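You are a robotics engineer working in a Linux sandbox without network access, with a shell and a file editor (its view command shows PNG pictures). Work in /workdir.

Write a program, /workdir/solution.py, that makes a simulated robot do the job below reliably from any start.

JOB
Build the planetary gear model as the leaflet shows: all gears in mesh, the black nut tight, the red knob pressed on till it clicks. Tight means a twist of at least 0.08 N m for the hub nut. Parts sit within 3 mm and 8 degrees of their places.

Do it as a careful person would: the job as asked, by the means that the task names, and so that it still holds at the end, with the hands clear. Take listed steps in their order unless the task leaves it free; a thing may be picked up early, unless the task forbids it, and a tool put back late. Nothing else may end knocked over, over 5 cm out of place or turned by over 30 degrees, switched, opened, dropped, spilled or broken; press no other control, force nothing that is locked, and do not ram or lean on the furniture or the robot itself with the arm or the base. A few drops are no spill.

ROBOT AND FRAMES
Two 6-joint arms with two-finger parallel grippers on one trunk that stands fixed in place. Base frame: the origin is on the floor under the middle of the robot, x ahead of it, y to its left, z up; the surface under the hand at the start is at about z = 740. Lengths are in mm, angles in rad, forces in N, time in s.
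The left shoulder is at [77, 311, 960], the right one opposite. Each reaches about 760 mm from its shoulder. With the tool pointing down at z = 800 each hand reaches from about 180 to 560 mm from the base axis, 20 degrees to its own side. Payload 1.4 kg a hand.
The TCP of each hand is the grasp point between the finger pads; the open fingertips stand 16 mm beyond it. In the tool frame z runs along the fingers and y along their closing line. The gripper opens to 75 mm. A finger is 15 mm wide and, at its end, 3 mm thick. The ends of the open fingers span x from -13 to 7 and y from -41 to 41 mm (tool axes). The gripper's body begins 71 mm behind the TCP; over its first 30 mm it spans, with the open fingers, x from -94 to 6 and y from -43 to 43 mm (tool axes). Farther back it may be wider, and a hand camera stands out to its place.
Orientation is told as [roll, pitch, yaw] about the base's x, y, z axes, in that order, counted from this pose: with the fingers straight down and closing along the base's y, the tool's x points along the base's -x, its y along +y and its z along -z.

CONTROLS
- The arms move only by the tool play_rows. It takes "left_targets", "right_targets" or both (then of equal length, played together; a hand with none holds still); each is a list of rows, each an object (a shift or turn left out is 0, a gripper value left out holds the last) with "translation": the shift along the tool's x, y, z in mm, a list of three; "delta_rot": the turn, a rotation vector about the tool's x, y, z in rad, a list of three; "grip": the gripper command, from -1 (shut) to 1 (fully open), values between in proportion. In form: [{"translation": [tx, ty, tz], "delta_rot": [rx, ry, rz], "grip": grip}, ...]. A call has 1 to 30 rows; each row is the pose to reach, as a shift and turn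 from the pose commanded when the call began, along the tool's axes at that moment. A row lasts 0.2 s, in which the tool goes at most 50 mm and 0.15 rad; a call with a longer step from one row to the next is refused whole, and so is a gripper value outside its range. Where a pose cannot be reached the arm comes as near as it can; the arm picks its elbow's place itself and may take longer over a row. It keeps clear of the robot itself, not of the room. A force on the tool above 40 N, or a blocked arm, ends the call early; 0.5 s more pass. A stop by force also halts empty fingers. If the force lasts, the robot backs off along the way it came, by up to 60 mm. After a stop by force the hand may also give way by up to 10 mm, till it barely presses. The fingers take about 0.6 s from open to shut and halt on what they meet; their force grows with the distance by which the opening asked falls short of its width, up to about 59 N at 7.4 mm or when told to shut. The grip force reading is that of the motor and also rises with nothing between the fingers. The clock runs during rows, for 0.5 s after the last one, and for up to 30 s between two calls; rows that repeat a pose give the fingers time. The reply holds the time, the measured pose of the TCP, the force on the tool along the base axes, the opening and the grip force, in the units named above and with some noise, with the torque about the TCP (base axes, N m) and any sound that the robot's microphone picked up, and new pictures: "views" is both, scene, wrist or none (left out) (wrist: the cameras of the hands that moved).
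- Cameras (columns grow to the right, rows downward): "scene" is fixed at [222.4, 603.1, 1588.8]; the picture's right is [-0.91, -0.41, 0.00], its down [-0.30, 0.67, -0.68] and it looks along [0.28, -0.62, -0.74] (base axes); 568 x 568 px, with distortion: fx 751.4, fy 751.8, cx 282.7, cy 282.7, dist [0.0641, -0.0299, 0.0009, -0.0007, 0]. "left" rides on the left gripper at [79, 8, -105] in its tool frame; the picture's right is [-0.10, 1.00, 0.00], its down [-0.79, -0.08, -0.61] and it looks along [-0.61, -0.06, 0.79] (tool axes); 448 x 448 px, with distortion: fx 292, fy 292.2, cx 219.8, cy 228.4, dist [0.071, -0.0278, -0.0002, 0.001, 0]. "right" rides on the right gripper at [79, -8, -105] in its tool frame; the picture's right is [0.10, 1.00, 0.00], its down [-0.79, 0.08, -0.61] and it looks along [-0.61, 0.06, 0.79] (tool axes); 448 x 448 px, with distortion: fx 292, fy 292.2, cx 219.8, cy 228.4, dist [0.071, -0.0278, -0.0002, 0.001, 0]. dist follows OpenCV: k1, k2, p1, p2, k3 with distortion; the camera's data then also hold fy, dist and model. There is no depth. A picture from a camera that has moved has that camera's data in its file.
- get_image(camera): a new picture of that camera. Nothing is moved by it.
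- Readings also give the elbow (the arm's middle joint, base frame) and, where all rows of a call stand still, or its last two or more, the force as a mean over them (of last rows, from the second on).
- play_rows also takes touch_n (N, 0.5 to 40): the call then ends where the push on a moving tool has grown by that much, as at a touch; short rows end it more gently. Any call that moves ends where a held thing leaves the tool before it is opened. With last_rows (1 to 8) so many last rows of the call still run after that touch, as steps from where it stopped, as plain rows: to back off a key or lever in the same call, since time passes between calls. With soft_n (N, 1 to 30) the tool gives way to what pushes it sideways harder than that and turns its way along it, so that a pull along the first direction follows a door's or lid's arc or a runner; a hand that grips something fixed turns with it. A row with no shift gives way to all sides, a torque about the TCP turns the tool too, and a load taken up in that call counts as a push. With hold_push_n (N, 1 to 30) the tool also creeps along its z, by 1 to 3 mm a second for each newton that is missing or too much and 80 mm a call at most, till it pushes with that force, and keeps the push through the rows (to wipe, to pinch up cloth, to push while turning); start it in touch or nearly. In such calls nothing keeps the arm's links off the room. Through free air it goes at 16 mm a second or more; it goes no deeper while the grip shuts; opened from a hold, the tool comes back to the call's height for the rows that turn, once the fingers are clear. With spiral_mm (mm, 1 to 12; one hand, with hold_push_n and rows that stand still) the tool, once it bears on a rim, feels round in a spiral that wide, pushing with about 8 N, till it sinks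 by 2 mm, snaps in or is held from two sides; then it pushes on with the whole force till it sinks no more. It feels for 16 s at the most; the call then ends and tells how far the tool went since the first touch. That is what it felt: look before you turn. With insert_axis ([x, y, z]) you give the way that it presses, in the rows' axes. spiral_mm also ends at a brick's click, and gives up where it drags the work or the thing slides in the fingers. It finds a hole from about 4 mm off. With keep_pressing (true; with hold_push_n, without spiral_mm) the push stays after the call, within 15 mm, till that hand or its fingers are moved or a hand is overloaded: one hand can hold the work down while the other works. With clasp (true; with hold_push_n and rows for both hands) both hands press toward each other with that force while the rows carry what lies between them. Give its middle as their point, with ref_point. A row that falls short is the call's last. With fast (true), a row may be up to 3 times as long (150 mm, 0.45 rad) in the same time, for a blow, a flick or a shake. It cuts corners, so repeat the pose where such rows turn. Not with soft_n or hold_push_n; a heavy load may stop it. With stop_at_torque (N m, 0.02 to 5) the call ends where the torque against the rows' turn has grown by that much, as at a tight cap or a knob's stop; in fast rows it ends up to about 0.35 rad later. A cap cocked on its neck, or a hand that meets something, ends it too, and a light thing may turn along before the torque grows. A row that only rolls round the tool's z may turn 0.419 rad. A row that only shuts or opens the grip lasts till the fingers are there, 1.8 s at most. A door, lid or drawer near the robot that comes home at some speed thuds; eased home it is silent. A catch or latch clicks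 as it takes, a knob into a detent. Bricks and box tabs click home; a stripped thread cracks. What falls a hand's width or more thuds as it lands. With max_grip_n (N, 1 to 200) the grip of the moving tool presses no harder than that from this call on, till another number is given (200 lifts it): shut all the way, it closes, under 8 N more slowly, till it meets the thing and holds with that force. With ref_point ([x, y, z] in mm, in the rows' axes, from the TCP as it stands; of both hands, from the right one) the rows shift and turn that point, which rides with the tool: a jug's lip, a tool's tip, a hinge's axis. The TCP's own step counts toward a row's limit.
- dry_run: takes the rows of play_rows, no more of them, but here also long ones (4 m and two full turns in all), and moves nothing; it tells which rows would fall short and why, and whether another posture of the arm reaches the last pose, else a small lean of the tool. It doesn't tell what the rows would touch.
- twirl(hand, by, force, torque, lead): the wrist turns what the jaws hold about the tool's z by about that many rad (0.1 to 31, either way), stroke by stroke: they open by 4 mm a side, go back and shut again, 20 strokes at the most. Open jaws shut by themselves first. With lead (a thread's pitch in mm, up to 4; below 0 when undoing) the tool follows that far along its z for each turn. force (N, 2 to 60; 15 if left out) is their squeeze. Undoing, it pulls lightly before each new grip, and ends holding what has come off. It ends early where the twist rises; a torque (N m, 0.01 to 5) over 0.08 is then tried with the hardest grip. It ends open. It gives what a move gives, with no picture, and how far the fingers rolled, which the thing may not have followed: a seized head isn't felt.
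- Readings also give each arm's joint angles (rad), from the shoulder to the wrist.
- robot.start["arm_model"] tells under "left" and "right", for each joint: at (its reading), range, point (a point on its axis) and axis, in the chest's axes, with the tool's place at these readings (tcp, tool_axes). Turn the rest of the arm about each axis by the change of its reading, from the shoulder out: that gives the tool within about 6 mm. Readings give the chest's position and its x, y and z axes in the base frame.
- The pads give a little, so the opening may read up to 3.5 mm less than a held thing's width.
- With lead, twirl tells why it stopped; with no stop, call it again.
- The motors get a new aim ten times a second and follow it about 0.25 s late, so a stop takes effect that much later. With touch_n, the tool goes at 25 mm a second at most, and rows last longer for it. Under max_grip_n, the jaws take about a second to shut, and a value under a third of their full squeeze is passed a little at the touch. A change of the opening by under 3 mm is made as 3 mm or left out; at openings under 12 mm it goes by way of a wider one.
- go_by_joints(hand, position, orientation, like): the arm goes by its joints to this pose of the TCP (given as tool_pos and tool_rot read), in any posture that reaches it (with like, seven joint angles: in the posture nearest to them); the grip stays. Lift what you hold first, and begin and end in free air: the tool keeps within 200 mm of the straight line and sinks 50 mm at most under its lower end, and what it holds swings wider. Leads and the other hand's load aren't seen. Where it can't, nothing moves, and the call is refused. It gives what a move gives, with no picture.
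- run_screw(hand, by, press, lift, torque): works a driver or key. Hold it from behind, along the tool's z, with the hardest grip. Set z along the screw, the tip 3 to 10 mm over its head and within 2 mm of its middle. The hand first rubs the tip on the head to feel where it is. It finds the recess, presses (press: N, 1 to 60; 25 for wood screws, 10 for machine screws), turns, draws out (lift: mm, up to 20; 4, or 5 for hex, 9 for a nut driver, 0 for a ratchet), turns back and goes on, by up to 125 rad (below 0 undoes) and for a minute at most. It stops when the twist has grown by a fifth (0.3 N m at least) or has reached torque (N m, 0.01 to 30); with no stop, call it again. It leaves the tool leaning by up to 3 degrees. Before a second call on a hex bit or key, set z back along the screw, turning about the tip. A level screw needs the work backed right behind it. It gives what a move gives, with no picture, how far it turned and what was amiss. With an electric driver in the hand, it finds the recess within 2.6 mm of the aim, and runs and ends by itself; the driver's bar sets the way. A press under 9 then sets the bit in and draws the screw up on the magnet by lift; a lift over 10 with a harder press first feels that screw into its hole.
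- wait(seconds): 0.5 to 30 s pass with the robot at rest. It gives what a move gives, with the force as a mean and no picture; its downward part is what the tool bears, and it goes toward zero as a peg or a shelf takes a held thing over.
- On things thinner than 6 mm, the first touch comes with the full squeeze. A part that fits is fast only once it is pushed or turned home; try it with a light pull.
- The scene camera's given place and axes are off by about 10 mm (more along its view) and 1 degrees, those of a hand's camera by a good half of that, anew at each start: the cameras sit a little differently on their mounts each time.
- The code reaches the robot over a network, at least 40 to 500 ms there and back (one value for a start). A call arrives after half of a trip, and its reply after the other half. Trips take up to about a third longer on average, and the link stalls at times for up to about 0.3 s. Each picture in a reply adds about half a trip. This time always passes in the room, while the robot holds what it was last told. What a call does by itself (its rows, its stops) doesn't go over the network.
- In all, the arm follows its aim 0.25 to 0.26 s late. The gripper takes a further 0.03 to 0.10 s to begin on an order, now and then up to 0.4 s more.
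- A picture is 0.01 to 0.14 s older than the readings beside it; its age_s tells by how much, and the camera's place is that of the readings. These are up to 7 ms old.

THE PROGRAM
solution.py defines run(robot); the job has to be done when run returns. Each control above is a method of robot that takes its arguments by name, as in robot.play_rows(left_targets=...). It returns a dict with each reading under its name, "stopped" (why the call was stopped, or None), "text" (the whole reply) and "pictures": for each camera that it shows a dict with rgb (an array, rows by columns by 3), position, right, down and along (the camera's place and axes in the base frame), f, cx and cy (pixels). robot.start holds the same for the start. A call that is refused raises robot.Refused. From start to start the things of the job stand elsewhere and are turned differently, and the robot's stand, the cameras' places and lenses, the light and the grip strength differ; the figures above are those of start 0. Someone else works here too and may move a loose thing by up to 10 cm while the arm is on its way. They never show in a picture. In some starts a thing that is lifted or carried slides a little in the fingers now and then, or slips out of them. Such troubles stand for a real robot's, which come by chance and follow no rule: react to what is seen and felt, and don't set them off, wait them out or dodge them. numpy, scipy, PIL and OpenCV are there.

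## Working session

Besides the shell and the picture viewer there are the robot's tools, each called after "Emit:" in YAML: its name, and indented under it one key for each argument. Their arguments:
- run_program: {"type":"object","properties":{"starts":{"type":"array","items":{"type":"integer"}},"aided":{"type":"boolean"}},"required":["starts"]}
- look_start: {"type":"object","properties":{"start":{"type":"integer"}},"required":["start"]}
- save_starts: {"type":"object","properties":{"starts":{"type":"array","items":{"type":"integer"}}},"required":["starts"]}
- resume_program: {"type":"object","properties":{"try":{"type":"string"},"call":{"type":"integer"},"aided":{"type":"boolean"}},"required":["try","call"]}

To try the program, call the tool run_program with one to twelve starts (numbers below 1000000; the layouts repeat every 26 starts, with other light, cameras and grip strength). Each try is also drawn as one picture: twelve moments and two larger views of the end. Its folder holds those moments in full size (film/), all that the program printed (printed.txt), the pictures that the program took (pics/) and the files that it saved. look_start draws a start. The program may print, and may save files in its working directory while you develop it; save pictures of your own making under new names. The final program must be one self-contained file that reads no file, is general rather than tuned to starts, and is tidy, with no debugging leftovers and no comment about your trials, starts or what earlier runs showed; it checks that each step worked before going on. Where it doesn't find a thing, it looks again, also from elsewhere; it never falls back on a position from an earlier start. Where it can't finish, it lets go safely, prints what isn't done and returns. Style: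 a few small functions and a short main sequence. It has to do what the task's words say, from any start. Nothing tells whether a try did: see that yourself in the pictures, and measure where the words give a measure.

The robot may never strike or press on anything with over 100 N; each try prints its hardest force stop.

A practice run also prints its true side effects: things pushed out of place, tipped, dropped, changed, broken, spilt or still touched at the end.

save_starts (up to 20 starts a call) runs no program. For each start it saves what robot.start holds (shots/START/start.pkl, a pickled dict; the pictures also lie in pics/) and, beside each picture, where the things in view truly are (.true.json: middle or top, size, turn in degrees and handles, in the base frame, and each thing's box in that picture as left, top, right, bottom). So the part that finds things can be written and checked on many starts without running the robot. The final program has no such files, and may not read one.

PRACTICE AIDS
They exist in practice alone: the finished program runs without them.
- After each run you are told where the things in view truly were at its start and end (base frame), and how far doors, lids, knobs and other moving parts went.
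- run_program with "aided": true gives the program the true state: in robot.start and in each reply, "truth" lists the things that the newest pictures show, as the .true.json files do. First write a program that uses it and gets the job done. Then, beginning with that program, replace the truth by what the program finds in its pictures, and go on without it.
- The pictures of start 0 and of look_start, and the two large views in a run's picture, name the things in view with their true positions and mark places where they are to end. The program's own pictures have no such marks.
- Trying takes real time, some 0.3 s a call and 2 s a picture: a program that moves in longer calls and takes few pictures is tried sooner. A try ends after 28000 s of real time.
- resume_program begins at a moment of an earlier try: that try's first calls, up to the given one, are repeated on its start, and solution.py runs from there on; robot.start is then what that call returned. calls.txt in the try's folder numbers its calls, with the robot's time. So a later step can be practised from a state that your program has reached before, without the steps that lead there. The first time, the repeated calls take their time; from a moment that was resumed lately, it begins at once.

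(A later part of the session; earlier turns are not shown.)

```bash
cd /workdir; cat src/f_arm.py src/g_bench.py
```

```text
# ---------------------------------------------------------------- one arm

FRICTION = np.array([8.5, 26, 18, 15, 15, 14]) / 1000  # rad by which a joint trails its command
BACKLASH = np.array([3.1, 1.7, 0.5, 0.4, 1.7, 1.9]) / 1000  # rad by which it trails its own reading
RUN_UP = np.array([8, 20, 15, 20, 14, 14]) / 1000  # rad that it needs to settle into sliding one way
STIFFNESS = np.array([80, 80, 80, 10, 10, 10]) * 1000.0  # N mm per rad


class Mishap(Exception):
    """A step went wrong in a way that calls for a fresh look."""


class Arm:
    """Moves one hand by its joints, and knows where it truly is from the readings and what its camera taught it."""

    def __init__(self, robot, side):
        self.robot, self.side, self.sign = robot, side, 1 if side == "left" else -1
        self.foot = np.array(robot.start["chest position"]) + [60, 300 * self.sign, 0]
        self.offsets, self.trim = np.zeros(6), np.zeros((2, 6))
        self.grip, self.weight, self.load, self.hold, self.parked, self.clicks = 1.0, 0.0, None, None, False, 0
        self.note(robot.start)
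        self.aim, self.unsure, self.partner = self.read, True, None
        self.told_mount = self.mount = inv(self.read) @ View(robot.start["pictures"][side]).pose

    def note(self, reply):
        self.reply, self.opening = reply, reply[self.side + "_opening"]
        rotation = Rotation.from_euler("xyz", reply[self.side + "_tool_rot"]).as_matrix()
        self.read = pose(reply[self.side + "_tool_pos"], rotation) @ DOWN
        self.clicks += "snap" in reply["text"] or "click" in reply["text"]

    @property
    def joints(self):
        read, aim = joints_of(self.foot, np.array([self.read, self.aim]))[0]
        return read + self.offsets + sag(read) + BACKLASH * np.tanh(4 * (read - aim) / FRICTION)

    @property
    def tool(self):
        return tool_of(self.foot, self.joints)

    def solve(self, frame):
        """The joints for a tool frame; beyond the arm's reach, the tool leans outward till it gets there."""
        x, y = unit(frame[:2, 3] - self.foot[:2])
        joints, room = joints_of(self.foot, np.array([nudged(frame, [0, 0, 0, y * lean, -x * lean, 0]) for lean in np.arange(0, 0.8, 0.02)]))
        return np.clip(joints[(room > 0).argmax()], LOW_LIMITS, HIGH_LIMITS)

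    def look(self):
        view = View(self.robot.get_image(camera=self.side)["pictures"][self.side])
        self.read = view.pose @ inv(self.told_mount)
        view.arm, view.joints, view.opening = self, self.joints - self.offsets, self.opening
        self.place(view)
        keep(view)  # dev
        return view

    def place(self, view):
        view.tool = tool_of(self.foot, view.joints + self.offsets)
        view.pose, view.blockers = view.tool @ self.mount, [(fingers(view.opening), view.tool), (BODY, view.tool)]

    def own(self, view):
        """The view in the tool's frame."""
        view = copy(view)
        view.pose, view.blockers = self.mount, [(mesh, np.eye(4)) for mesh, _ in view.blockers]
        return view

    def steps(self, start, end):
        """Tool frames from start to end, both joints, each within a row's limits of the one before."""
        step = gap(tool_of(self.foot, start), tool_of(self.foot, end))
        if length(step[:3]) < 48 and length(step[3:]) < 0.145:
            return [tool_of(self.foot, end)]
        return self.steps(start, (start + end) / 2) + self.steps((start + end) / 2, end)

    def send(self, targets):
        """Plays these rows, and tells why they ended early if they did. After a stop, neither arm's aim is known."""
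        self.note(self.robot.play_rows(**{self.side + "_targets": targets}))
        remark(self.reply)  # dev
        if self.reply["stopped"]:
            self.unsure = self.partner.unsure = True
        elif "out of reach" in self.reply["text"]:
            self.unsure = True
            return "out of reach"
        return self.reply["stopped"]

    def take_aim(self):
        """Commands the pose that the arm is in, so that its aim is known again."""
        self.note(self.robot.wait(seconds=0.5))
        self.aim, (position, orientation, like) = self.read, (self.reply[self.side + key] for key in ("_tool_pos", "_tool_rot", "_joint angles"))
        with suppress(self.robot.Refused):
            self.note(self.robot.go_by_joints(hand=self.side, position=position, orientation=orientation, like=like))
            self.unsure = bool(self.reply["stopped"])
            self.partner.unsure |= self.unsure
        log("   resync", self.side, self.unsure, gap(self.aim, self.read)); remark(self.reply)  # dev

    def play(self, rows, push=0.0):
        """Commands these joints, a row each, pushing down with so many newtons; raises Mishap at an early end."""
        if self.unsure:
            self.take_aim()
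        loads = self.weight - np.broadcast_to(push, len(rows))
        rows = [row - self.offsets - sag(row) + (load and load * levers(row, PAD) / STIFFNESS) for row, load in zip(rows, loads)]
        rows = [joints_of(self.foot, self.aim)[0], *np.clip(rows, LOW_LIMITS - 0.05, HIGH_LIMITS + 0.06)]
        frames, self.parked = [frame for pair in zip(rows, rows[1:]) for frame in self.steps(*pair)], False
        for first in range(0, len(frames), 30):
            steps, self.aim = inv(self.aim) @ frames[first:first + 30], frames[:first + 30][-1]
            trouble = self.send([{"translation": list(step[:3, 3]), "delta_rot": list(turn_of(step)), "grip": self.grip} for step in steps])
            if trouble:
                self.aim = self.read
                raise Mishap(trouble)

    def open(self, opening):
        self.grip = float(np.clip(opening / 37.5 - 1, -1, 1))
        if self.send([{"grip": self.grip}]):
            self.send([{"grip": self.grip}])

    def follow(self, frames, push=0.0):
        """Moves through the frames, a row each, with each joint's command ahead by its friction."""
        last, lead, rows = self.joints, np.zeros(6), []
        for joints in map(self.solve, frames):
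            lead, last = np.clip(lead + 4 * (joints - last), -FRICTION, FRICTION), joints
            rows.append(joints + lead)
        self.play(rows + rows[-1:], np.pad(np.broadcast_to(push, len(rows)), (0, 1), "edge"))

    def glide(self, goal, pace=12.0):
        start = self.tool
        step = gap(start, goal)
        count = int(max(length(step[:3]) / pace, length(step[3:]) / 0.08)) + 2
        self.follow([nudged(start, step * share) for share in np.arange(1, count + 1) / count])

    def rise(self, height, pace=12.0):
        self.glide(raised(self.tool, height), pace)

    def sink(self, goal, rise=12, depth=0):
        """Backs up, then comes down through the goal and on by depth, with every joint sliding its own fixed way
        so that friction repeats itself. Gives the joints wanted at the end, and the trim for that way."""
        heights = np.r_[np.linspace(rise, 0, 9), -np.linspace(0, depth, int(depth / 4 + 1.9))[1:], -depth]
        path = np.array([self.solve(raised(goal, height)) for height in heights])
        way = np.array([1, 1, 1 if path[8, 2] > path[0, 2] else -1, -1, -1, 1])
        trim = self.trim[int(way[2] > 0)]
        fade = np.maximum(1 - (1 - heights[:, None] / rise) * [1.6, 1, 1, 1, 1.6, 1.6], 0)
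        path -= way * np.maximum(RUN_UP - way * (path[8] - path[0]), 0) * fade
        self.play([path[0] - way * FRICTION] * 2 + list(path + way * FRICTION + trim))
        return path[-1], trim

    def land(self, goal, within=2.0, rise=12):
        """Comes to rest on a goal in free air, and learns from the miss."""
        for _ in range(3):
            wanted, trim = self.sink(goal, rise)
            miss = gap(self.tool, goal)
            if length(miss[:3]) < 7:
                trim[:] = np.clip(trim + 0.4 * (wanted - self.joints), -0.02, 0.02)
            log("   land", miss[:3], np.degrees(miss[3:]), (self.joints - wanted) * 1000, trim * 1000)  # dev
            if length(miss[:3] * [1, 1, 0.5]) < within:
                break

    def points(self):
        """Points of the hand and its load, in the tool's frame."""
        return np.r_[hand_points(self.opening), carry(self.hold, self.load.kind.points)] if self.load else hand_points(self.opening)

    def travel(self, goal, parts, floor=70):
        """Goes to the goal by the joints, as high as the parts on the way require; on long ways, floor mm up at least."""
        relief, points = Relief([part for part in parts if part is not self.load], 15), self.points()
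        start, end = self.joints, self.solve(goal)
        ends = gap(self.tool, goal)
        relief.heights = np.maximum(relief.heights + 15, TABLE + floor * (length(ends[:2]) > 60))
        count = int(max(length(ends[:3]) / 36, np.abs(end - start).max() / 0.1, length(ends[3:]) / 0.11)) + 3
        frames = [tool_of(self.foot, joints) for joints in np.linspace(start, end, count)]
        needs = ndimage.maximum_filter1d(np.maximum([-relief.headroom(carry(frame, points)) for frame in frames], 0), 3)
        lifts = np.minimum(np.maximum.accumulate(needs), np.maximum.accumulate(needs[::-1])[::-1])
        rows = [self.solve(raised(frame, lift)) for frame, lift in zip(frames, lifts)]
        if lifts[0] > 3:
            self.rise(lifts[0])
        leads = FRICTION * np.clip((end - start) * 20, -1, 1)
        self.play([row + leads for row in rows[1:] + rows[-1:]])
        if lifts[-1] > 3:
            self.glide(goal)


# ---------------------------------------------------------------- finding things

LYING = [4, 4, 3, 0.012, 0.012, 0.15]  # the doubt about a part that lies on the table
COUNTS = {RACK: 1, PLANET: 3, SUN: 1, RING: 1, KEEPER: 1, CRANK: 1, NUT: 1, KNOB: 1, BEARING: 3}


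def viewpoints(arm, point, distance, parts, yaws=(0, -0.5, 0.5, -1, 1, -1.4, 1.4), pitches=(0, 0.2, 0.4, 0.6, 0.8)):
    """Free tool frames from which the point shows in the middle of the picture's open half, plainest first."""
    heading, frames = np.arctan2(*(point - arm.foot)[1::-1]), []
    relief, points = Relief([part for part in parts if part is not arm.load], 15), arm.points()
    for yaw, pitch in sorted(((yaw, pitch) for yaw in yaws for pitch in pitches), key=lambda pair: abs(pair[0]) + 1.5 * abs(pair[1])):
        frame = pose(point) @ flat(yaw=heading + yaw) @ tipped(-pitch) @ DOWN @ pose(np.array([0.33, 0, -0.94]) * distance - arm.mount[:3, 3])
        if joints_of(arm.foot, frame)[1] > 0.05 and off_trunk(frame) > 15 and relief.headroom(carry(frame, points)) > 20:
            frames.append(frame)
    return frames


def calibrate(arms, groups, mount_doubt):
    """Finds the joints' offsets, the cameras' mounts and the base's places under which all sightings agree.
    A group holds the sightings of one place, each as (view, the base's frame in the camera's).
    Gives the last place and its misfit in mm."""
    guesses = [group[0][0].pose @ group[0][1] for group in groups]

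    def unpack(values):
        own = dict(zip(arms, values[:24].reshape(2, 12)))
        return ({arm: part[:6] * [0.015, 0.01, 0.01, 0.03, 0.03, 0.04] for arm, part in own.items()},
                {arm: nudged(arm.mount, part[6:] * mount_doubt) for arm, part in own.items()},
                [flat(*guess[:2, 3] + 30 * part[:2], TABLE, yaw_of(guess) + 0.2 * part[2]) for guess, part in zip(guesses, values[24:].reshape(-1, 3))])

    def misfit(values):
        offsets, mounts, places = unpack(values)
        gaps = [gap(place, tool_of(view.arm.foot, view.joints + offsets[view.arm]) @ mounts[view.arm] @ seen)
                for place, group in zip(places, groups) for view, seen in group]
        return np.r_[values, np.ravel(gaps * np.array([1.5, 1.5, 1.5, 300, 300, 300]))]

    result = least_squares(misfit, np.zeros(24 + 3 * len(groups)), loss="soft_l1")
    offsets, mounts, places = unpack(result.x)
    for arm in arms:
        arm.offsets, arm.mount = offsets[arm], mounts[arm]
    return places[-1], np.percentile(np.abs(result.fun[-6 * len(groups[-1]):]), 70) / 1.5


def find_fingers(arm, views):
    """Corrects the camera's mount by where the open fingers show in its pictures."""
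    views = [arm.own(view) for view in views]
    for view in views:
        view.blockers = [(BODY, flat(z=21))]
    frame, support = fit(views, fingers(views[0].opening), np.eye(4), [3, 3, 3, 0.002, 0.002, 0.002], widths=WIDE)
    log("fingers", frame[:3, 3], support)  # dev
    if support > FOUND:
        arm.mount = inv(frame) @ arm.mount


def table_in(views):
    """Which cells of a relief are table: the outline round the largest patch of wood."""
    colours = np.array([top_view(view, Relief.CORNER, np.array(Relief.SHAPE) // 4, TABLE, 4) for view in views])
    patches = ndimage.label(ndimage.binary_opening(2 * (colours == WOOD).sum(0) > (colours < 9).sum(0), iterations=3))[0]
    cells = np.argwhere(patches == np.bincount(patches.ravel())[1:].argmax() + 1)
    return cv2.fillConvexPoly(np.zeros(Relief.SHAPE, np.uint8), cv2.convexHull(4 * cells[:, ::-1].astype(np.int32)), 1)


def bearing_rests(rack, point):
    """How a bearing seen near this point may lie at the rack: on a peg, leaning on a post, on the strip or beside it."""
    x, y = carry(inv(rack), point)[:2]
    post = min(POSTS, key=lambda post: abs(post[0] - x))
    distance, rests = np.hypot(x - post[0], y), []
    if distance < 13:
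        rests.append(flat(*post, 12))
    if 6 < distance < 24:
        rests.append(flat(*post, 0, np.arctan2(y, x - post[0])) @ flat(14, 0, 8.8) @ tipped(0.37))
    if distance > 12:
        rests.append(flat(x, y, 5 if abs(x) < 75 and abs(y) < 18 else 0))
    return [rack @ rest for rest in rests]


class Bench:
    """The two arms and what is known of the things on the table."""

    def __init__(self, robot):
        self.robot, self.arms = robot, [Arm(robot, "right"), Arm(robot, "left")]
        self.arms[1].partner, self.arms[0].partner = self.arms
        self.parts, self.sightings, self.base, self.table = [], [], None, None
        TRUTH["bench"] = self  # dev

    def all(self, kind):
        return [part for part in self.parts if part.kind is kind]

    def others(self, part):
        """The things that stay where they are when this one is carried."""
        return [other for other in self.parts if other is not part and (part is not self.base or other.seat is None)]

    def around(self, part):
        """The meshes that may hide a part."""
        loads = [arm.load for arm in self.arms]
        return [other.placed for other in self.parts if other not in (part, *loads) and not other.lost
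                and length(other.centre - part.centre) < 30 + other.kind.radius + part.kind.radius]

    def go(self, arm, goal):
        self.park(arm.partner)
        arm.travel(goal, self.parts)

    def look_from(self, arm, frame):
        """A picture from this tool frame, or from as near to it as the arm came."""
        with suppress(Mishap):
            self.go(arm, frame)
        return arm.look()

    def park(self, arm):
        if not arm.parked:
            arm.travel(flat(*arm.foot[:2], 0, arm.sign * 0.6) @ flat(270, 0, 940) @ DOWN, self.parts)
            arm.parked = True

    def overview(self):
        views = []
        for arm in self.arms:
            arm.open(75)
            for swing, reach, pitch in [(-0.25, 290, 0), (-0.25, 430, 0.4), (0.25, 430, 0.4), (0.7, 430, 0.4), (0.85, 300, 0), (0.3, 290, 0)]:
                views.append(self.look_from(arm, flat(*arm.foot[:2], 0, -arm.sign * swing) @ flat(reach, 0, 950) @ tipped(-pitch) @ DOWN))
        return views

    def views_of(self, point, distance, count):
        """Pictures of a point from a few sides, by the nearer arm."""
        arm = min(self.arms, key=lambda arm: length(arm.foot - point))
        arm.open(75)
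        frames = next((frames for extra in (0, 50, 120) if (frames := viewpoints(arm, point, distance + extra, self.parts))), [])
        return [self.look_from(arm, frame) for frame in frames[:3 * count:3]]

    def spot(self, views, kind, known=()):
        """The likeliest places of a kind in the views, apart from each other and from the known places, best first."""
        found, taken = [], list(known)
        for view in views:
            axis = view.pose[:3, :3] @ [0, -0.35, 1]
            centre = view.pose[:3, 3] + axis * (TABLE - view.pose[2, 3]) / axis[2]
            for rest in raised(np.array(kind.rests), TABLE):
                for score, frame in search(view, kind, rest, centre, 340, 2.5, count=COUNTS.get(kind, 1) + 2):
                    middle = carry(frame, kind.middle)
                    if score > 0.35 and 150 < middle[0] < 860:
                        found.append(search(view, kind, rest, middle, 30 + kind.radius, 1.5)[0])
        found.sort(key=lambda item: -item[0])
        log("spot", kind.name, [("%.2f" % s, carry(f, kind.middle)[:2].round()) for s, f in found[:6]])  # dev
        frames = []
        for score, frame in found:
            middle = carry(frame, kind.middle)
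            if score > 0.45 and all(length((middle - other)[:2]) > 35 for other in taken):
                frames.append(frame)
                taken.append(middle)
        return frames

    def learn_arms(self):
        """Looks at the base from many postures and calibrates both arms on it; tells whether the sightings agree."""
        group = []
        for arm in self.arms:
            arm.open(75)
            for distance in 240, 300, 370:
                frames = viewpoints(arm, self.base.centre - [0, 0, 12], distance, self.parts, pitches=(-0.3, 0, 0.25, 0.5, 0.7))
                if len(frames) > 5:
                    break
            joints, chosen = joints_of(arm.foot, np.reshape(frames, (-1, 4, 4)))[0], [0][:len(frames)]
            while len(chosen) < min(7, len(frames)):
                chosen.append(length((joints[:, None] - joints[chosen]) * [1, 1, 1, 1, 1, 0.5]).min(1).argmax())
            for index in sorted(chosen, key=lambda index: joints[index, 5] + joints[index, 4]):
                view = self.look_from(arm, frames[index])
                frame = search(view, BASE, flat(z=TABLE), self.base.centre, 190, 2)[0][1]
                frame, support = fit_part([view], BASE, frame, [15, 15, 15, 0.08, 0.08, 0.1], widths=(12, 8, 8) + WIDE)
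                log("sight", view.number, frame[:3, 3], np.degrees(turn_of(frame)), "%.2f" % support)  # dev
                if support > 0.44:
                    group.append((view, inv(view.pose) @ frame))
                    self.base.frame = on_table(frame)
        if len(group) < 6:
            return False
        calibrate(self.arms, self.sightings + [group], [4, 4, 5, 0.01, 0.01, 0.01])
        for arm in {view.arm for view, _ in group}:
            find_fingers(arm, [view for view, _ in group if view.arm is arm])
        self.base.frame, misfit = calibrate(self.arms, self.sightings + [group], [0.5, 0.5, 0.5, 0.003, 0.003, 0.003])
        log("calibrated %.2f" % misfit, [(a.offsets * 1000, gap(a.told_mount, a.mount) * [1, 1, 1, 1e3, 1e3, 1e3]) for a in self.arms], truly(self.base))  # dev
        if misfit < 2:
            self.sightings.append(group)
        return misfit < 2

    def find_bearings(self, views):
        """The frames of the bearings at the rack, clearest first."""
        rack, found = self.all(RACK)[0], []
        frame, support = fit_part(views, RACK, rack.frame, [6, 6, 4, 0.012, 0.012, 0.05], widths=(8,) + WIDE)
        log("rack", frame[:3, 3], np.degrees(turn_of(frame)), "%.2f" % support)  # dev
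        if support > FOUND:
            rack.frame = frame
        for _, dark in search(views[-1], BEARING, raised(rack.frame, 9), rack.centre, 105, 1.0, [BLACK], 6):
            for rest in bearing_rests(rack.frame, dark[:3, 3]):
                tilt = 0.1 if tilt_of(inv(rack.frame) @ rest) > 0.1 else 0.02
                found.append(fit(views, BEARING.mesh, rest, [3, 3, 0.7, tilt, tilt, 0.01], [rack.placed], WIDE))
        frames = []
        for frame, support in sorted(found, key=lambda item: -item[1]):
            if support > FOUND and all(length((frame - other)[:2, 3]) > 17 for other in frames):
                frames.append(frame)
                log("  bearing", frame[:3, 3], np.degrees(tilt_of(frame)).round(), "%.2f" % support, truly(Part(BEARING, frame)))  # dev
        return frames

    def at_rack(self, part):
        return part.kind is BEARING and any((np.abs(carry(inv(rack.frame), part.centre)[:2]) < [88, 31]).all() for rack in self.all(RACK))

    def notice(self, view, part):
        """Finds a loose part in the view, up to a hand's width from where it was; tells how far it has gone."""
        kind, old = part.kind, part.centre
        if self.at_rack(part):
            frames = [frame for frame in self.find_bearings([view]) if length(frame[:3, 3] - old) < 20]
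        else:
            frames, others = [], self.lookalikes(part)
            guesses = [(score - length(carry(frame, kind.middle) - old) / 500, frame) for rest in kind.rests
                       for score, frame in search(view, kind, raised(rest, TABLE), old, 125 + kind.radius, 1.5, count=len(others) + 1)
                       if score > 0.3 and all(length((carry(frame, kind.middle) - other)[:2]) > kind.radius + 5 for other in others)]
            guesses = [frame for _, frame in sorted(guesses, key=lambda item: -item[0])[:2]]
            for frame in guesses + [on_table(part.frame)] * (not part.lost):
                frames.append(fit_part([view], kind, frame, self.doubt(part), self.around(part)))
            log("  notice", kind.name, ["%.2f" % s for _, s in frames])  # dev
            frames = [frame for frame, support in sorted(frames, key=lambda item: -item[1]) if support > FOUND]
        if not frames:
            return np.inf
        part.frame, part.lost = turned_like(kind, frames[0], part.frame), False
        log("  noticed", view.number, kind.name, part.centre, part.centre - old, truly(part))  # dev
        return length((part.centre - old)[:2])

    def doubt(self, part):
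        return np.add(LYING, [0, 0, 0, 0.05, 0.05, 0] if part.kind is KNOB or tilt_of(part.frame) > 0.1 else 0)

    def locate(self, view, part):
        return self.sight_base(view) if part is self.base else self.notice(view, part)

    def lookalikes(self, part):
        """The middles of the known parts that might be taken for this one."""
        return [other.centre for other in self.parts if other is not part and not other.lost
                and (other.kind is part.kind or {other.kind, part.kind} == {BEARING, NUT})]

    def guesses(self, part):
        """Frames in which a lost part may lie: where it was, near there, at the rack, or anywhere on the table."""
        known, spot = self.lookalikes(part), part.centre * [1, 1, 0] + [0, 0, TABLE]
        yield part.frame
        yield from self.spot(self.views_of(spot, 270, 2), part.kind, known)[:3]
        if part.kind is BEARING:
            yield from self.racked(known)
        yield from self.spot(self.overview(), part.kind, known)[:3]

    def racked(self, known=()):
        """The frames of the bearings at the rack, apart from those at the known places."""
        rack = self.all(RACK)[0]
        if rack.lost:
            self.seek(rack)
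        return [frame for frame in self.find_bearings(self.views_of(rack.centre, 200, 2)) if all(length(frame[:3, 3] - place) > 15 for place in known)]

    def seek(self, part):
        for part.frame in self.guesses(part):
            if any(self.locate(view, part) < np.inf for view in self.views_of(part.centre, 170 + part.kind.radius, 1)):
                return
        raise Mishap(f"the {part.kind.name} is nowhere to be seen")

    def set_base(self, frame):
        self.base.frame = frame
        for part in self.parts:
            if part.seat is not None:
                part.frame = frame @ part.seat

    def sight_base(self, view):
        """Places the base, and all that is built on it, by this view; tells how far it has gone."""
        old, found = self.base.frame, []
        held = [(view.arm.load.kind.mesh, view.tool @ view.arm.hold)] if view.arm.load else []
        for moved in False, True:
            guess = on_table(old)
            if moved:
                guess = search(view, BASE, flat(z=TABLE), old[:3, 3], 220, 2, list(range(1, 9)))[0][1]
                guess = guess @ flat(yaw=np.pi / 2 * np.round(yaw_of(inv(guess) @ old) / (np.pi / 2)))
            others = held + [(part.kind.mesh, guess @ part.seat) for part in self.parts if part.seat is not None and part is not view.arm.load]
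            found.append(fit([view], BASE.mesh, guess, [6, 6, 4, 0.001, 0.001, 0.03], others, (8,) + WIDE))
            log("  base", view.number, gap(old, found[-1][0]) * [1, 1, 1, 57, 57, 57], "%.2f" % found[-1][1])  # dev
            if found[-1][1] > FOUND:
                break
        frame, support = max(found, key=lambda item: item[1])
        self.base.lost = support < FOUND - 0.08
        if self.base.lost:
            return np.inf
        self.set_base(frame)
        return length((frame - old)[:2, 3])

    def settle(self, view, part, heights=(0,), turns=1):
        """Finds a built-in part over its seat, from these heights and so many turns, and notes how it is turned.
        Tells how far it stands over the seat; infinite if it doesn't show."""
        kind, seat = part.kind, self.base.frame @ part.seat
        tilt = 0.04 if kind is CRANK else 0.02
        doubt = [0.4 + (kind is RING), 0.4 + (kind is RING), 3 if len(heights) > 1 else 0.7, tilt, tilt, 0.15]
        others = self.around(part) + ([(view.arm.load.kind.mesh, view.tool @ view.arm.hold)] if view.arm.load else [])
        tries = [fit([view], kind.mesh, seat @ flat(z=height, yaw=yaw), doubt, others, WIDE[1:3]) for height in heights for yaw in circle(turns, kind.same)]
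        frame, support = fit([view], kind.mesh, max(tries, key=lambda found: found[1])[0], doubt, others, WIDE[2:])
        log("  settle", view.number, kind.name, gap(seat, frame) * [1, 1, 1, 57, 57, 57], "%.2f" % support, truly(Part(kind, frame)))  # dev
        if support < FOUND - 0.12:
            return np.inf
        part.frame, part.seat = frame, part.seat @ flat(yaw=yaw_of(inv(seat) @ frame))
        return gap(seat, frame)[2]

    def survey(self):
        """Calibrates the arms on the base and finds the other parts; one that doesn't show is marked as lost."""
        views = self.overview()
        self.table = table_in(views)
        for frame in self.spot(views, BASE)[:2]:
            self.base = Part(BASE, frame)
            self.parts = [self.base]
            if self.learn_arms() or self.learn_arms():
                break
        else:
            raise Mishap("the base wasn't found")
        for view in views:
            view.arm.place(view)
            del view.open_colours
        for kind, count in COUNTS.items():
            frames = self.racked() if kind is BEARING else self.spot(views, kind)
            self.parts += [Part(kind, frame) for frame in frames[:count]]
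            self.parts += [Part(kind, flat(480, 0, TABLE), lost=True) for _ in range(count - len(frames))]
        return True
```

```bash
cd /workdir; cat src/h_plan.py src/i_work.py
```

```text
# ---------------------------------------------------------------- choosing the hand, the grip and the place

Grip = namedtuple("Grip", "frame width fits")  # the tool's frame in the part's; whether it will do for building in
Move = namedtuple("Move", "arm grip goal final")
PITCHES = np.array([0, 0.25, 0.45, 0.6, 0.72, 0.82])
PLAY = 16  # mm by which the fingers open wider than the part


def grips(width, spots, fits=True, pitches=PITCHES, frame=np.eye(4)):
    """Grips with the pads' middle at each (x, y, z, yaw), the tool pitched about the line on which they close."""
    return [Grip(frame @ flat(*spot) @ tipped(-pitch) @ DOWN @ pose(-PAD), width, fits and abs(pitch) < 0.3)
            for spot in spots for pitch in pitches]


def all_round(x, y, z, count=24, start=0.0):
    return [(x, y, z, start + yaw) for yaw in circle(count)]


LAID = inv(KNOB.rests[0])
RIGHTING = grips(18.8, [(6, 0, 9.4, np.pi)], False, [0.72], LAID)[0]  # a grip by which the lying knob can be stood up
GRIPS = {
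    BASE: grips(7.6, all_round(0, 0, 57)),
    BEARING: grips(21, all_round(0, 0, 6.5)),
    PLANET: grips(39.7, all_round(0, 0, 8, 12, np.pi / 12)),
    SUN: grips(20, all_round(0, 0, 23)) + grips(18, all_round(0, 0, 31), False, (0.9, 1.0)),
    RING: grips(13.4, [spot for angle in circle(18) + np.pi / 36 for spot in all_round(57.9 * np.cos(angle), 57.9 * np.sin(angle), 8, 2, angle + np.pi / 2)]),
    KEEPER: [grip for skew in (0, -0.35, 0.35) for x, y in PINS for grip in grips(19, all_round(x, y, 5.5, 2, np.arctan2(y, x) + skew), not skew)],
    CRANK: grips(26, all_round(0, 0, 5.5, 2)) + grips(6, all_round(52, 0, 16), False),
    NUT: grips(27.4, all_round(0, 0, 11)),
    KNOB: (grips(18.8, all_round(0, 0, 19)) + grips(18.8, all_round(6, 0, 9.4, 2), False, np.r_[PITCHES, -PITCHES[1:4]], LAID)
           + grips(26, all_round(0, 0, 9, 2, np.pi / 2), False, frame=LAID)),
}


def strain(arm, tools):
    """How awkward each of these tool frames is for the arm; infinite if it can't come down on it."""
    (joints, room), high, trunk = joints_of(arm.foot, tools), joints_of(arm.foot, raised(tools, 25))[1], off_trunk(tools)
    cost = 2 * np.arccos(np.clip(-tools[..., 2, 2], -1, 1)) + 0.15 * np.abs(joints[..., 5]) + 2 * np.maximum(0.35 - room, 0)
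    return np.where((np.minimum(room, high) > 0.04) & (trunk > 12), cost + np.maximum(40 - trunk, 0) / 60, np.inf)


def crowding(reliefs, tool, openings):
    """How close the hand comes to other things there, by a narrow and a wide relief; infinite if it would touch."""
    points = carry(tool, np.concatenate([hand_points(opening) for opening in openings]))
    narrow, wide = (relief.headroom(points) for relief in reliefs)
    return np.inf if narrow < -3.5 else 0.6 * (wide < -3.5)


def best_move(bench, arms, part, goals, costs, final):
    """The easiest way for one of the arms to take the part to one of the goals, or None."""
    reliefs, options, sunk = [Relief(bench.others(part), margin) for margin in (3, 8)], [], part.sunk
    for arm, grip in product(arms, GRIPS[part.kind]):
        tool = part.frame @ grip.frame
        cost = strain(arm, tool) if grip.fits or not final else np.inf
        if cost < np.inf and len(goals):
            cost += 6 * abs(tool[2, 1]) + 0.1 * length(gap(arm.tool, tool)[3:]) + 0.2 * arm.parked
            cost += crowding(reliefs, raised(tool, sunk), (grip.width, grip.width + PLAY))
            totals = cost + costs + strain(arm, goals @ grip.frame) * (1 + final)
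            options += [(totals[index], Move(arm, grip, goals[index], final)) for index in totals.argsort()[:24]]
    best, found = np.inf, None
    for cost, move in sorted(options, key=lambda option: option[0]):
        if cost >= best:
            break
        cost += crowding(reliefs, move.goal @ move.grip.frame, (move.grip.width, move.grip.width + 10))
        if cost < best:
            best, found = cost, move
    if found: log("plan", part.kind.name, found.arm.side, "final" if final else found.goal[:3, 3], "cost %.2f" % best, "tilt %.2f" % tilt_of(part.frame @ found.grip.frame @ DOWN), "rolls", [joints_of(found.arm.foot, f @ found.grip.frame)[0][5].round(1) for f in (part.frame, found.goal)])  # dev
    return found


def clear_of_trunk(frames):
    """Whether a base in each of these frames leaves the hand room at all its pins."""
    return (frames[..., 0, :2] @ np.transpose(PINS)).min(-1) + frames[..., 0, 3] > 291


def builders(bench):
    """The arms that reach all over the base with the fingers pointing down."""
    return [arm for arm in bench.arms if 250 < length((bench.base.centre - arm.foot)[:2]) < 435 and clear_of_trunk(bench.base.frame)]


def free_places(bench, part, rests, arms):
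    """Frames in which the part would lie on bare table, handy for one of these arms; and what speaks against each."""
    bare = (Relief(bench.others(part), 0).heights == TABLE) * bench.table
    cells = np.mgrid[0:480:20, 200:1200:20].reshape(2, -1).T
    room = cv2.distanceTransform(bare, cv2.DIST_L2, 5)[tuple(cells.T)] - part.kind.radius
    spots = cells + Relief.CORNER
    strays, ways = np.array([np.abs(length(spots - arm.foot[:2]) - 350) for arm in arms]), length(spots - part.centre[:2])
    costs = strays.min(0) / 100 + np.maximum((110 if part.kind is KNOB else 50) - room, 0) / 30 + ways / 1000 + (ways < 40)
    if part is bench.base:
        costs += np.minimum(strays.max(0), 100) / 50
    good = np.flatnonzero((room > (8 if part is bench.base else 22)) & (strays.min(0) < 75) & (spots[:, 0] > 240))
    good = good[costs[good].argsort()[:150]]
    middle = pose(-part.kind.middle * [1, 1, 0])
    turns = [flat(yaw=yaw) @ middle @ rest for yaw in circle(12) for rest in rests]
    frames = (np.array([flat(*spot, TABLE) for spot in spots[good]]).reshape(-1, 1, 4, 4) @ turns).reshape(-1, 4, 4)
    keep = clear_of_trunk(flat(-8) @ frames) | (part is not bench.base)
    return frames[keep], np.repeat(costs[good], len(turns))[keep]


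def next_move(bench, arms, part, seats):
    """Straight to a seat if a grip allows it; else to a place on the table from which one will, upright if that can be done."""
    takers, lying = len(seats) and builders(bench) or bench.arms, tilt_of(part.frame) > 1
    move = best_move(bench, arms, part, seats, 0, True)
    choices = [([np.eye(4)], [grip for grip in GRIPS[part.kind] if grip.fits]), (part.kind.rests[:1], [RIGHTING])]
    for rests, later in choices[:1 + lying]:
        if not move:
            goals, costs = free_places(bench, part, rests, takers)
            costs += 3 * np.min([strain(arm, goals @ grip.frame) for arm in takers for grip in later], 0)
            move = best_move(bench, arms, part, goals, costs, False)
    return move


def best_drag(bench, arms, part):
    """The arm, and the tool frames from and to which its shut fingertips can drag the part nearer: they come down
    beyond its hub and catch on that, or in its hole."""
    reliefs, points = [Relief(bench.others(part), margin) for margin in (3, 8)], part.points
    axis = part.centre if tilt_of(part.frame) > 1 else part.frame[:3, 3]
    radii, options, lift = length((points - axis)[:, :2]), [], [0, 0, part.sunk]
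    for arm, side, lean, aside in product(arms, (-1, 1), np.arange(0.6, 1.2, 0.05), (0, -0.4, 0.4, -0.8, 0.8)):
        top = flat(*axis[:2], points[radii < radii.min() + 4, 2].max(), np.arctan2(*(axis - arm.foot)[1::-1]))
        start = top @ flat(17 - radii.min()) @ tipped(-lean) @ flat(yaw=side * np.pi / 2) @ DOWN @ flat(-1, 0, -16)
        shift, cost = top[:3, :3] @ [-70 * np.cos(aside), 70 * np.sin(aside), 0], strain(arm, start)
        if cost < np.inf:
            cost += 2 * abs(aside) + 0.1 * length(gap(arm.tool, start)[3:])
            cost += 3 * (min(reliefs[1].headroom(points + lift + share * shift) for share in (0.5, 1)) < -5)
            cost += sum(crowding(reliefs, pose(lift + share * shift) @ start, (0,)) for share in (0, 0.5, 1))
        options.append((cost, arm, start, pose(shift) @ start))
    cost, *drag = min(options, key=lambda option: option[0])
    log("drag", part.kind.name, drag[0].side, "cost %.2f" % cost, "tilt %.2f" % tilt_of(drag[1] @ DOWN))  # dev
    if cost == np.inf:
        raise Mishap(f"the {part.kind.name} is out of reach")
    return drag


# ---------------------------------------------------------------- picking up and setting down

BASE_WEIGHT = 7.0


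def review(bench, view, part):
    """Finds the part and its loose neighbours in the view; tells how far the part has gone."""
    for other in bench.parts:
        if other is not part and other.seat is None and length(other.centre - part.centre) < 70 + other.kind.radius + part.kind.radius:
            if other.kind not in (RACK, BEARING) and not other.lost and (np.abs(view.project(other.centre) - view.centre) < 190).all():
                bench.locate(view, other)
                other.lost = False
    gone = bench.locate(view, part)
    if gone == np.inf:
        part.lost = True
        raise Mishap(f"the {part.kind.name} isn't where it was")
    return gone


def draw_near(bench, part):
    """Drags a part that no grip reaches toward the robot; if it stays behind, tries a little to either side."""
    arm, start, _ = best_drag(bench, bench.arms, part)
    arm.open(0)
    bench.go(arm, raised(start, 60))
    for aside in 0, -3.5, 3.5:
        if review(bench, arm.look(), part) > 30:
            return
        start = best_drag(bench, [arm], part)[1]
        bench.go(arm, raised(start, 25))
        arm.land(raised(start, 15), within=4)
        if review(bench, arm.look(), part) > 12:
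            return
        start, end = np.array(best_drag(bench, [arm], part)[1:]) @ flat(aside)
        arm.sink(start, 15)
        log("   drag from", aside, gap(start, arm.tool)); arm.look()  # dev
        arm.follow([start] * 3 + [nudged(start, gap(start, end) * share) for share in np.linspace(0, 1, 24) ** 1.3], 2)
        log("   drag to", gap(end, arm.tool))  # dev
        arm.rise(50)
    review(bench, arm.look(), part)


def grasp(arm, part, grip, rise=18):
    """Comes down round the part from rise mm above, and shuts the fingers on it."""
    goal = part.frame @ grip.frame
    for _ in range(3):
        arm.sink(goal, rise)
        miss = gap(arm.tool, goal)
        log("   sink", miss[:3], np.degrees(miss[3:]))  # dev
        if length(miss[:2]) < 2.2 and abs(miss[2]) < 3:
            break
    if length(miss[:3]) > 7:
        raise Mishap(f"the fingers don't get round the {part.kind.name}")
    arm.open(0)
    log("   shut", arm.opening, grip.width)  # dev
    if abs(arm.opening + 1 - grip.width) > 3.5:
        part.lost = part.seat is None
        arm.open(grip.width + PLAY)
        raise Mishap(f"the fingers missed the {part.kind.name}")
    arm.load, arm.hold = part, inv(arm.tool) @ part.frame
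    arm.hold[1, 3] -= (arm.hold @ grip.frame)[1, 3]


def take(bench, part, seats):
    """Picks the part up with a grip that suits its next move, and gives that move; or only drags it nearer."""
    arms = bench.arms
    for height in 65, 28, 28, 28:
        move = next_move(bench, arms, part, seats) or next_move(bench, [arm for arm in bench.arms if arm not in arms], part, seats)
        if not move:
            return draw_near(bench, part)
        arm, grip = move[:2]
        arm.open(grip.width + PLAY)
        bench.go(arm, raised(part.frame @ grip.frame, height))
        gone = review(bench, arm.look(), part)
        arms = [arm] if gone < 30 else bench.arms
        if height < 65 and gone < 8:
            break
    else:
        raise Mishap(f"the {part.kind.name} keeps moving")
    arm.land(raised(part.frame @ grip.frame, 20), within=3)
    grasp(arm, part, grip)
    arm.weight = BASE_WEIGHT * (part is bench.base)
    arm.rise(25, pace=6)
    return move


def check_hold(arm, view):
    """Measures how the load sits in the fingers."""
    if arm.opening < 3:
        raise Mishap(f"the {arm.load.kind.name} has slipped out")
    mesh, tries = joined([(arm.load.kind.mesh, inv(pose(PAD)) @ arm.hold)]), []
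    for doubt, widths in ([2, 0.6, 1.2, 0.012, 0.03, 0.05], WIDE), ([5, 0.6, 4, 0.012, 0.12, 0.05], (12, 8) + WIDE):
        tries.append(fit([arm.own(view)], mesh, pose(PAD), doubt, widths=widths))
        log("  hold", view.number, gap(pose(PAD), tries[-1][0]) * [1, 1, 1, 57, 57, 57], "%.2f" % tries[-1][1])  # dev
        if tries[0][1] > FOUND:
            break
    frame, support = tries[-1] if tries[-1][1] > tries[0][1] + 0.06 else tries[0]
    if support > 0.2:
        arm.hold = frame @ inv(pose(PAD)) @ arm.hold


def let_go(arm):
    part, arm.load, arm.weight = arm.load, None, 0.0
    if part:
        part.frame = arm.tool @ arm.hold
    with suppress(Mishap):
        arm.follow([raised(arm.tool, 0.5)])
    arm.open(min(arm.opening + 10, 75))
    arm.rise(35, pace=6)


def put_down(bench, arm, goal):
    """Sets the load on the table."""
    part = arm.load
    bench.go(arm, raised(goal @ inv(arm.hold), 35))
    if part is not bench.base:
        check_hold(arm, arm.look())
    arm.sink(goal @ inv(arm.hold), 20, depth=5)
    if arm.weight:
        arm.weight = 0.0
        arm.follow([goal @ inv(arm.hold)] * 5, np.linspace(-BASE_WEIGHT, 1, 5))
    log("   put", gap(arm.tool @ arm.hold, goal))  # dev
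    let_go(arm)
    part.frame = on_table(part.frame)
    if part is bench.base:
        bench.set_base(part.frame)


def shift_base(bench):
    """Carries the base by its shaft to where an arm can build on it, and calibrates the arms there."""
    move = take(bench, bench.base, [])
    if move:
        put_down(bench, move.arm, move.goal)
        bench.learn_arms()


def recover(bench):
    """After a mishap: sets down what is still held, notes where anything fell, and lifts the hands clear."""
    for arm in bench.arms:
        part = arm.load
        if part:
            arm.open(0)
        if part and arm.opening < 3:
            frame, arm.load, arm.weight = arm.tool @ arm.hold, None, 0.0
            part.frame, part.lost = on_table(frame), part.seat is None
        elif part and part.seat is None:
            arm.rise(20)
            goals, costs = free_places(bench, part, [part.kind.rests[0] if tilt_of(arm.tool @ arm.hold) > 1 else np.eye(4)], [arm])
            put_down(bench, arm, goals[(costs + strain(arm, goals @ inv(arm.hold))).argmin()])
        if arm.load or arm.tool[2, 3] < TABLE + 110:
            let_go(arm)
```

```bash
cd /workdir; cat src/j_build.py src/x_dev.py src/y_main.py
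```

```text
# ---------------------------------------------------------------- building in

# A step of the leaflet: the part; what it goes on, and its seat in that thing's frame; the height over the seat at
# which it meets that thing; the hardest push (N) that it may get; and the twist (rad) that helps it in.
Step = namedtuple("Step", "kind host seat entry push twist")
STEPS = [*[Step(BEARING, BASE, flat(*pin, PLATE + 0.4), 26, 32, 0.05) for pin in PINS],
         *[Step(PLANET, BASE, flat(*pin, PLATE + 1.3), 18, 30, 0.1) for pin in PINS],
         Step(SUN, BASE, flat(z=PLATE + 0.5), 48, 12, 0.25),
         Step(RING, BASE, flat(z=PLATE + 0.5), 15, 5, 0.1),
         Step(KEEPER, BASE, flat(z=PLATE + 16.7), 13, 20, 0.03),
         Step(CRANK, SUN, flat(z=27.1), 11, 20, 0.15),
         Step(NUT, BASE, flat(z=PLATE + 44), 5, 6, 0),
         Step(KNOB, CRANK, flat(52, 0, 10), 10, 32, 0)]
NUT_HOME = PLATE + 37  # the height of the tight nut; its step's seat is where the thread begins


def stir(arm, goal, radius, twist, push):
    """Pushes the load toward its goal while circling and turning it to and fro, then eases off."""
    axis, phases = pose((goal @ arm.hold)[:3, 3]), np.linspace(0, 4 * np.pi, 26)
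    swell, height = np.sin(phases / 4), max(gap(goal, arm.tool)[2], 0)
    frames = [axis @ flat(radius * size * np.cos(phase), radius * size * np.sin(phase), max(height - 2 * phase, 0), twist * np.sin(phase / 2))
              @ inv(axis) @ goal for phase, size in zip(phases, swell)]
    arm.follow(frames, push * np.minimum(2 * swell, 1))


class Fitting:
    """One step of the leaflet, and how far it has got."""

    def __init__(self, bench, step):
        self.bench, self.step, self.seat, self.arm, self.part = bench, step, step.seat, None, None
        self.leeway = 1.5  # mm that the part may stand proud; more once pressing again hasn't helped

    @property
    def host(self):
        return self.bench.all(self.step.host)[0]

    @property
    def clicked(self):
        return any(arm.clicks for arm in self.bench.arms)

    def sight(self, view, turns=1):
        """Finds the base in the view, and how the host is turned on it."""
        self.bench.sight_base(view)
        if self.host is not self.bench.base:
            self.bench.settle(view, self.host, turns=turns)

    def note_seat(self):
        self.part.seat = inv(self.bench.base.frame) @ self.host.frame @ self.seat

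    def line_up(self):
        """From a fresh picture: the tool's frame that brings the load to its seat, and how far the load is off it."""
        view = self.arm.look()
        check_hold(self.arm, view)
        self.sight(view)
        seat = self.host.frame @ self.seat
        return seat @ inv(self.arm.hold), gap(seat, self.arm.tool @ self.arm.hold)

    def put_on(self):
        """Lines the load up over its seat, and lowers it onto its host."""
        arm, entry, goal = self.arm, self.step.entry, self.host.frame @ self.seat @ inv(self.arm.hold)
        for _ in range(4):
            self.bench.go(arm, raised(goal, entry + 32))
            goal, miss = self.line_up()
            if length(miss[:2]) < 12 and not self.bench.base.lost:
                arm.land(raised(goal, entry + 9), within=2.5)
                goal, miss = self.line_up()
                if length(miss[:2]) < 6 and not self.bench.base.lost:
                    return arm.sink(raised(goal, entry), depth=min(entry, 12))
        raise Mishap("the base isn't where it was")

    def press_home(self):
        """Works the load down, harder each time, till it goes no farther; tells how far it then stands over its seat."""
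        step, height = self.step, np.inf
        for share in 0.1, 0.25, 0.45, 0.7, 1, 1, None:
            goal, miss = self.line_up()
            last, height = height, miss[2]
            log("   press", share, miss * [1, 1, 1, 57, 57, 57], truly(Part(step.kind, self.arm.tool @ self.arm.hold)))  # dev
            if length(miss[:2]) > 9:
                return np.inf
            if not share or height < 3 and (self.clicked if step.kind is KNOB else last - height < 0.8):
                return height
            with suppress(Mishap):
                stir(self.arm, goal, 4 if height > step.entry - 3 else 1.5, step.twist, share * step.push)

    def centre_ring(self):
        """Moves the seated ring to the middle of the play that its teeth leave it."""
        for _ in range(3):
            goal, miss = self.line_up()
            log("   centre", miss * [1, 1, 1, 57, 57, 57], truly(Part(RING, self.arm.tool @ self.arm.hold)))  # dev
            if length(miss[:2]) < 1.3:
                return
            self.arm.sink(goal, 5)

    def insert(self):
        """Puts the load on and presses it home; lifts it off for a new try unless it has begun to sit tight."""
        for _ in range(3):
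            self.put_on()
            self.note_seat()
            height = self.press_home()
            if height < 3 or self.step.kind in (BEARING, KNOB) and height < self.step.entry - 4:
                return
            self.part.seat = None
            self.arm.rise(self.step.entry + 15 - min(height, self.step.entry), pace=6)
        raise Mishap(f"the {self.step.kind.name} doesn't go on")

    def seats(self):
        """All frames in which the part is in its place; a host that can turn is first looked at anew."""
        if self.host is not self.bench.base:
            for view in self.bench.views_of(self.host.centre, 190, 1):
                self.sight(view, 18 if self.host.kind is CRANK else 6)
        return self.step.seat @ np.array([flat(yaw=yaw) for yaw in circle({KEEPER: 3, CRANK: 6}.get(self.step.kind, 24))])

    def bring(self):
        """Takes a part of the step's kind and puts it in; or only brings it nearer to that. Tells whether it is in."""
        bench = self.bench
        part = min((part for part in bench.all(self.step.kind) if part.seat is None),
                   key=lambda part: length(part.centre - bench.base.centre) + 1000 * part.lost)
        if part.lost:
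            bench.seek(part)
        seats, host = self.seats(), self.host.frame
        move = take(bench, part, host @ seats)
        if not move or not move.final:
            return move and put_down(bench, move.arm, move.goal)
        self.arm, self.part, self.seat = move.arm, part, inv(host) @ move.goal
        for arm in bench.arms:
            arm.clicks = 0
        self.insert()
        if part.kind is RING:
            self.centre_ring()
        if part.kind is NUT:
            turn_nut(bench, self.arm, [])
        let_go(self.arm)
        return True

    def views(self):
        """Pictures of the part on its seat: from where the hand is, then from other sides."""
        yield self.arm.look()
        yield from self.bench.views_of(self.part.centre, 170 + self.part.kind.radius, 2)

    def check(self):
        """Tells whether the part sits home. Presses it again if it stands proud; gives it up if it isn't there."""
        bench, part, lowest = self.bench, self.part, np.inf
        for view in self.views():
            self.sight(view)
            self.note_seat()
            lowest = min(lowest, bench.settle(view, part, (0, 6, 12), part.kind.twins))
            if lowest < self.leeway and (self.clicked or part.kind is not KNOB):
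                return True
        if lowest == np.inf:
            part.frame, part.seat, part.lost = on_table(part.frame), None, True
            raise Mishap(f"the {part.kind.name} isn't on its seat")
        part.frame, self.leeway = raised(bench.base.frame @ part.seat, lowest + 1), min(self.leeway + 0.8, 3)
        self.arm, grip = best_move(bench, bench.arms, part, part.frame[None], 0, True)[:2]
        self.arm.open(grip.width + PLAY)
        bench.go(self.arm, raised(part.frame @ grip.frame, 20))
        grasp(self.arm, part, grip)
        self.press_home()
        let_go(self.arm)
        return False

    def attempt(self):
        if self.bench.base.lost:
            self.bench.seek(self.bench.base)
        if self.part and self.part.seat is not None:
            return self.check()
        if not builders(self.bench) and self.step.kind is not KNOB:
            return shift_base(self.bench)
        return self.bring() and self.check()


# ---------------------------------------------------------------- tightening the nut

def stroke(arm, frame, grip):
    """Tool frames along the longest clockwise turn that the arm can give a part in this frame."""
    tools = frame @ np.array([flat(yaw=yaw) for yaw in circle(56)]) @ grip
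    rolls = joints_of(arm.foot, tools)[0][:, 5]
    order = (-rolls).argsort()
    runs = ndimage.label(((strain(arm, tools) < np.inf) & (np.abs(rolls) < 1.88))[order])[0]
    return tools[order][runs == np.bincount(runs, minlength=2)[1:].argmax() + 1]


def ahead_of(arm, tools):
    """The frames of a path from the one nearest to the tool on."""
    return tools[np.argmin([length(gap(arm.tool, tool)[3:]) for tool in tools]):]


def turn_nut(bench, arm, twists):
    """Turns the held nut on to the stroke's end, the more slowly the nearer it is to home. Tells whether the twist
    rose well over those felt before, which hold the wrist's own friction."""
    frame = bench.base.frame @ arm.load.seat
    tools, rows = ahead_of(arm, stroke(arm, frame, inv(arm.hold))), 2 if arm.load.seat[2, 3] < NUT_HOME + 2 else 6
    for first in range(0, len(tools), rows):
        arm.follow(tools[first:first + rows], 2)
        twists.append(arm.reply[arm.side + "_torque"][2])
        if twists[-1] > np.percentile(twists, 40) + 0.24:
            log("   tight", np.round(twists[-12:], 2).tolist(), np.median(twists))  # dev
            return True
    log("   turned", np.round(twists[-6:], 2).tolist(), truly(arm.load))  # dev
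    return False


def tighten(bench, twists):
    """Turns the nut down the shaft, stroke by stroke. Tells whether it is tight on the crank."""
    nut, grip = bench.all(NUT)[0], GRIPS[NUT][0]
    arm = max(bench.arms, key=lambda arm: len(stroke(arm, nut.frame, grip.frame)) - 6 * arm.parked)
    arm.open(grip.width + PLAY)
    bench.go(arm, raised(stroke(arm, nut.frame, grip.frame)[0], 25))
    tight = False
    for _ in range(20):
        view = arm.look()
        if bench.sight_base(view) > 12:
            raise Mishap("the base has moved")
        height = bench.settle(view, nut, (0, -1))
        if height == np.inf:
            raise Mishap("the nut doesn't show on the shaft")
        nut.seat = raised(nut.seat, height)
        if tight:
            break
        nut.frame = stroke(arm, bench.base.frame @ nut.seat, grip.frame)[0] @ inv(grip.frame)
        grasp(arm, nut, grip, 10)
        tight = turn_nut(bench, arm, twists)
        arm.load = None
        arm.open(grip.width + PLAY)
        arm.follow(raised(ahead_of(arm, stroke(arm, nut.frame, grip.frame)[::-1]), 5))
    arm.rise(40)
    return tight and nut.seat[2, 3] < NUT_HOME + 2.5


import pickle, time, os, traceback  # dev
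LOG = None if os.environ.get('DEVLIB') else open('log.txt', 'w')  # dev
PICS, TRUTH, T0 = [], {'calls': 0}, time.time()  # dev
np.set_printoptions(precision=1, suppress=True, linewidth=220, legacy='1.25')  # dev
def log(*things): print('%4d c%-4d' % (TRUTH.get('time', 0), TRUTH['calls']), *things, flush=True, file=LOG)  # dev
def remark(reply):  # dev
    TRUTH['time'] = reply['time']  # dev
    lines = [l for l in reply['text'].split('\n') if l and not l.startswith(('time', 'left_', 'right_', 'chest', 'left joints', 'right joints', 'stops so far'))]  # dev
    if lines: log('   robot:', lines)  # dev
def keep(view):  # dev
    arm = view.arm; n = len(PICS); PICS.append(n)  # dev
    data = {k: getattr(view, k) for k in 'rgb focal centre dist pose tool joints opening'.split()}  # dev
    data.update(side=arm.side, offsets=arm.offsets.copy(), mount=arm.mount, time=TRUTH.get('time'), truth=TRUTH.get('truth'), load=arm.load and (arm.load.kind.name, arm.hold))  # dev
    data['parts'] = [(p.kind.name, p.frame) for p in TRUTH['bench'].parts] if 'bench' in TRUTH else []  # dev
    data['seats'] = [p.seat for p in TRUTH['bench'].parts]  # dev
    pickle.dump(data, open('v%03d.pkl' % n, 'wb')); view.number = n  # dev
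class Spy:  # dev
    def __init__(self, robot): self.robot = robot; self.start = robot.start; self.Refused = robot.Refused; TRUTH['truth'] = robot.start.get('truth')  # dev
    def __getattr__(self, name):  # dev
        thing = getattr(self.robot, name)  # dev
        def call(**kw):  # dev
            TRUTH['calls'] += 1; reply = thing(**kw)  # dev
            if name == 'get_image': TRUTH['truth'] = reply.get('truth')  # dev
            return reply  # dev
        return call  # dev
def truly(part):  # dev
    near = [t for t in TRUTH.get('truth') or [] if t['name'].replace('gear base', 'base').replace('ball bearing', 'ball').replace('crank knob', 'knob').count(part.kind.name.replace('bearing', 'ball'))]  # dev
    if not near: return ''  # dev
    t = min(near, key=lambda t: length(part.centre - t['centre']))  # dev
    return 'TRUE-me %s foot %s tilt %s yaw %s' % (t['centre'] - part.centre, t['foot_top_z'], t['tilt'], t['yaw'])  # dev
def checkpoint(bench, tag=''):  # dev
    P = bench.parts; ix = lambda p: p and P.index(p)  # dev
    pickle.dump(dict(parts=[(p.kind.name, p.frame, p.seat, p.lost) for p in P], table=bench.table, calls=TRUTH['calls'], arms=[dict({k: v for k, v in vars(a).items() if k not in ('robot', 'reply', 'partner')}, load=ix(a.load)) for a in bench.arms]), open('c%04d.pkl' % TRUTH['calls'], 'wb'))  # dev
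    log('checkpoint', tag)  # dev
def restore(robot, path):  # dev
    d = pickle.load(open(path, 'rb')); b = Bench.__new__(Bench); TRUTH.update(bench=b, calls=d['calls'])  # dev
    K = {k.name: k for k in globals().values() if isinstance(k, Kind)}  # dev
    b.robot, b.table, b.sightings, b.parts, b.arms = robot, d['table'], [], [], []  # dev
    for k, f, s, l in d['parts']: p = Part(K[k], f); p.seat, p.lost = s, l; b.parts.append(p)  # dev
    for v in d['arms']: a = Arm.__new__(Arm); vars(a).update(v, robot=robot, load=v['load'] is not None and b.parts[v['load']] or None); b.arms.append(a)  # dev
    b.arms[1].partner, b.arms[0].partner = b.arms; b.base = b.all(BASE)[0]; return b  # dev
# ---------------------------------------------------------------- the job

def persist(bench, name, action, attempts=12):
    """Repeats an action till it tells of success, putting things straight after each mishap."""
    trouble = "no attempt worked"
    for _ in range(attempts):
        checkpoint(bench, name)  # dev
        try:
            if action():
                return
        except Exception as mishap:
            trouble = mishap
            log("MISHAP", repr(mishap), '' if isinstance(mishap, Mishap) else traceback.format_exc())  # dev
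            for _ in range(3):
                with suppress(Exception):
                    recover(bench)
                    break
                log("RECOVERY FAILED")  # dev
    raise Mishap(trouble)


def run(robot):
    robot = Spy(robot)  # dev
    bench = Bench(robot)
    jobs = [(f"the {step.kind.name} put on", Fitting(bench, step).attempt) for step in STEPS]
    jobs.insert(-1, ("the nut tightened", partial(tighten, bench, [])))
    jobs.insert(0, ("the parts found", bench.survey))
    try:
        while jobs:
            persist(bench, *jobs[0])
            jobs.pop(0)
        print("The model is built.")
    except Mishap as trouble:
        print(f"Stopped: {trouble}. Not done:", ", ".join(name for name, _ in jobs))
    for arm in bench.arms:
        with suppress(Exception):
            bench.park(arm)
    checkpoint(bench, 'end')  # dev
```

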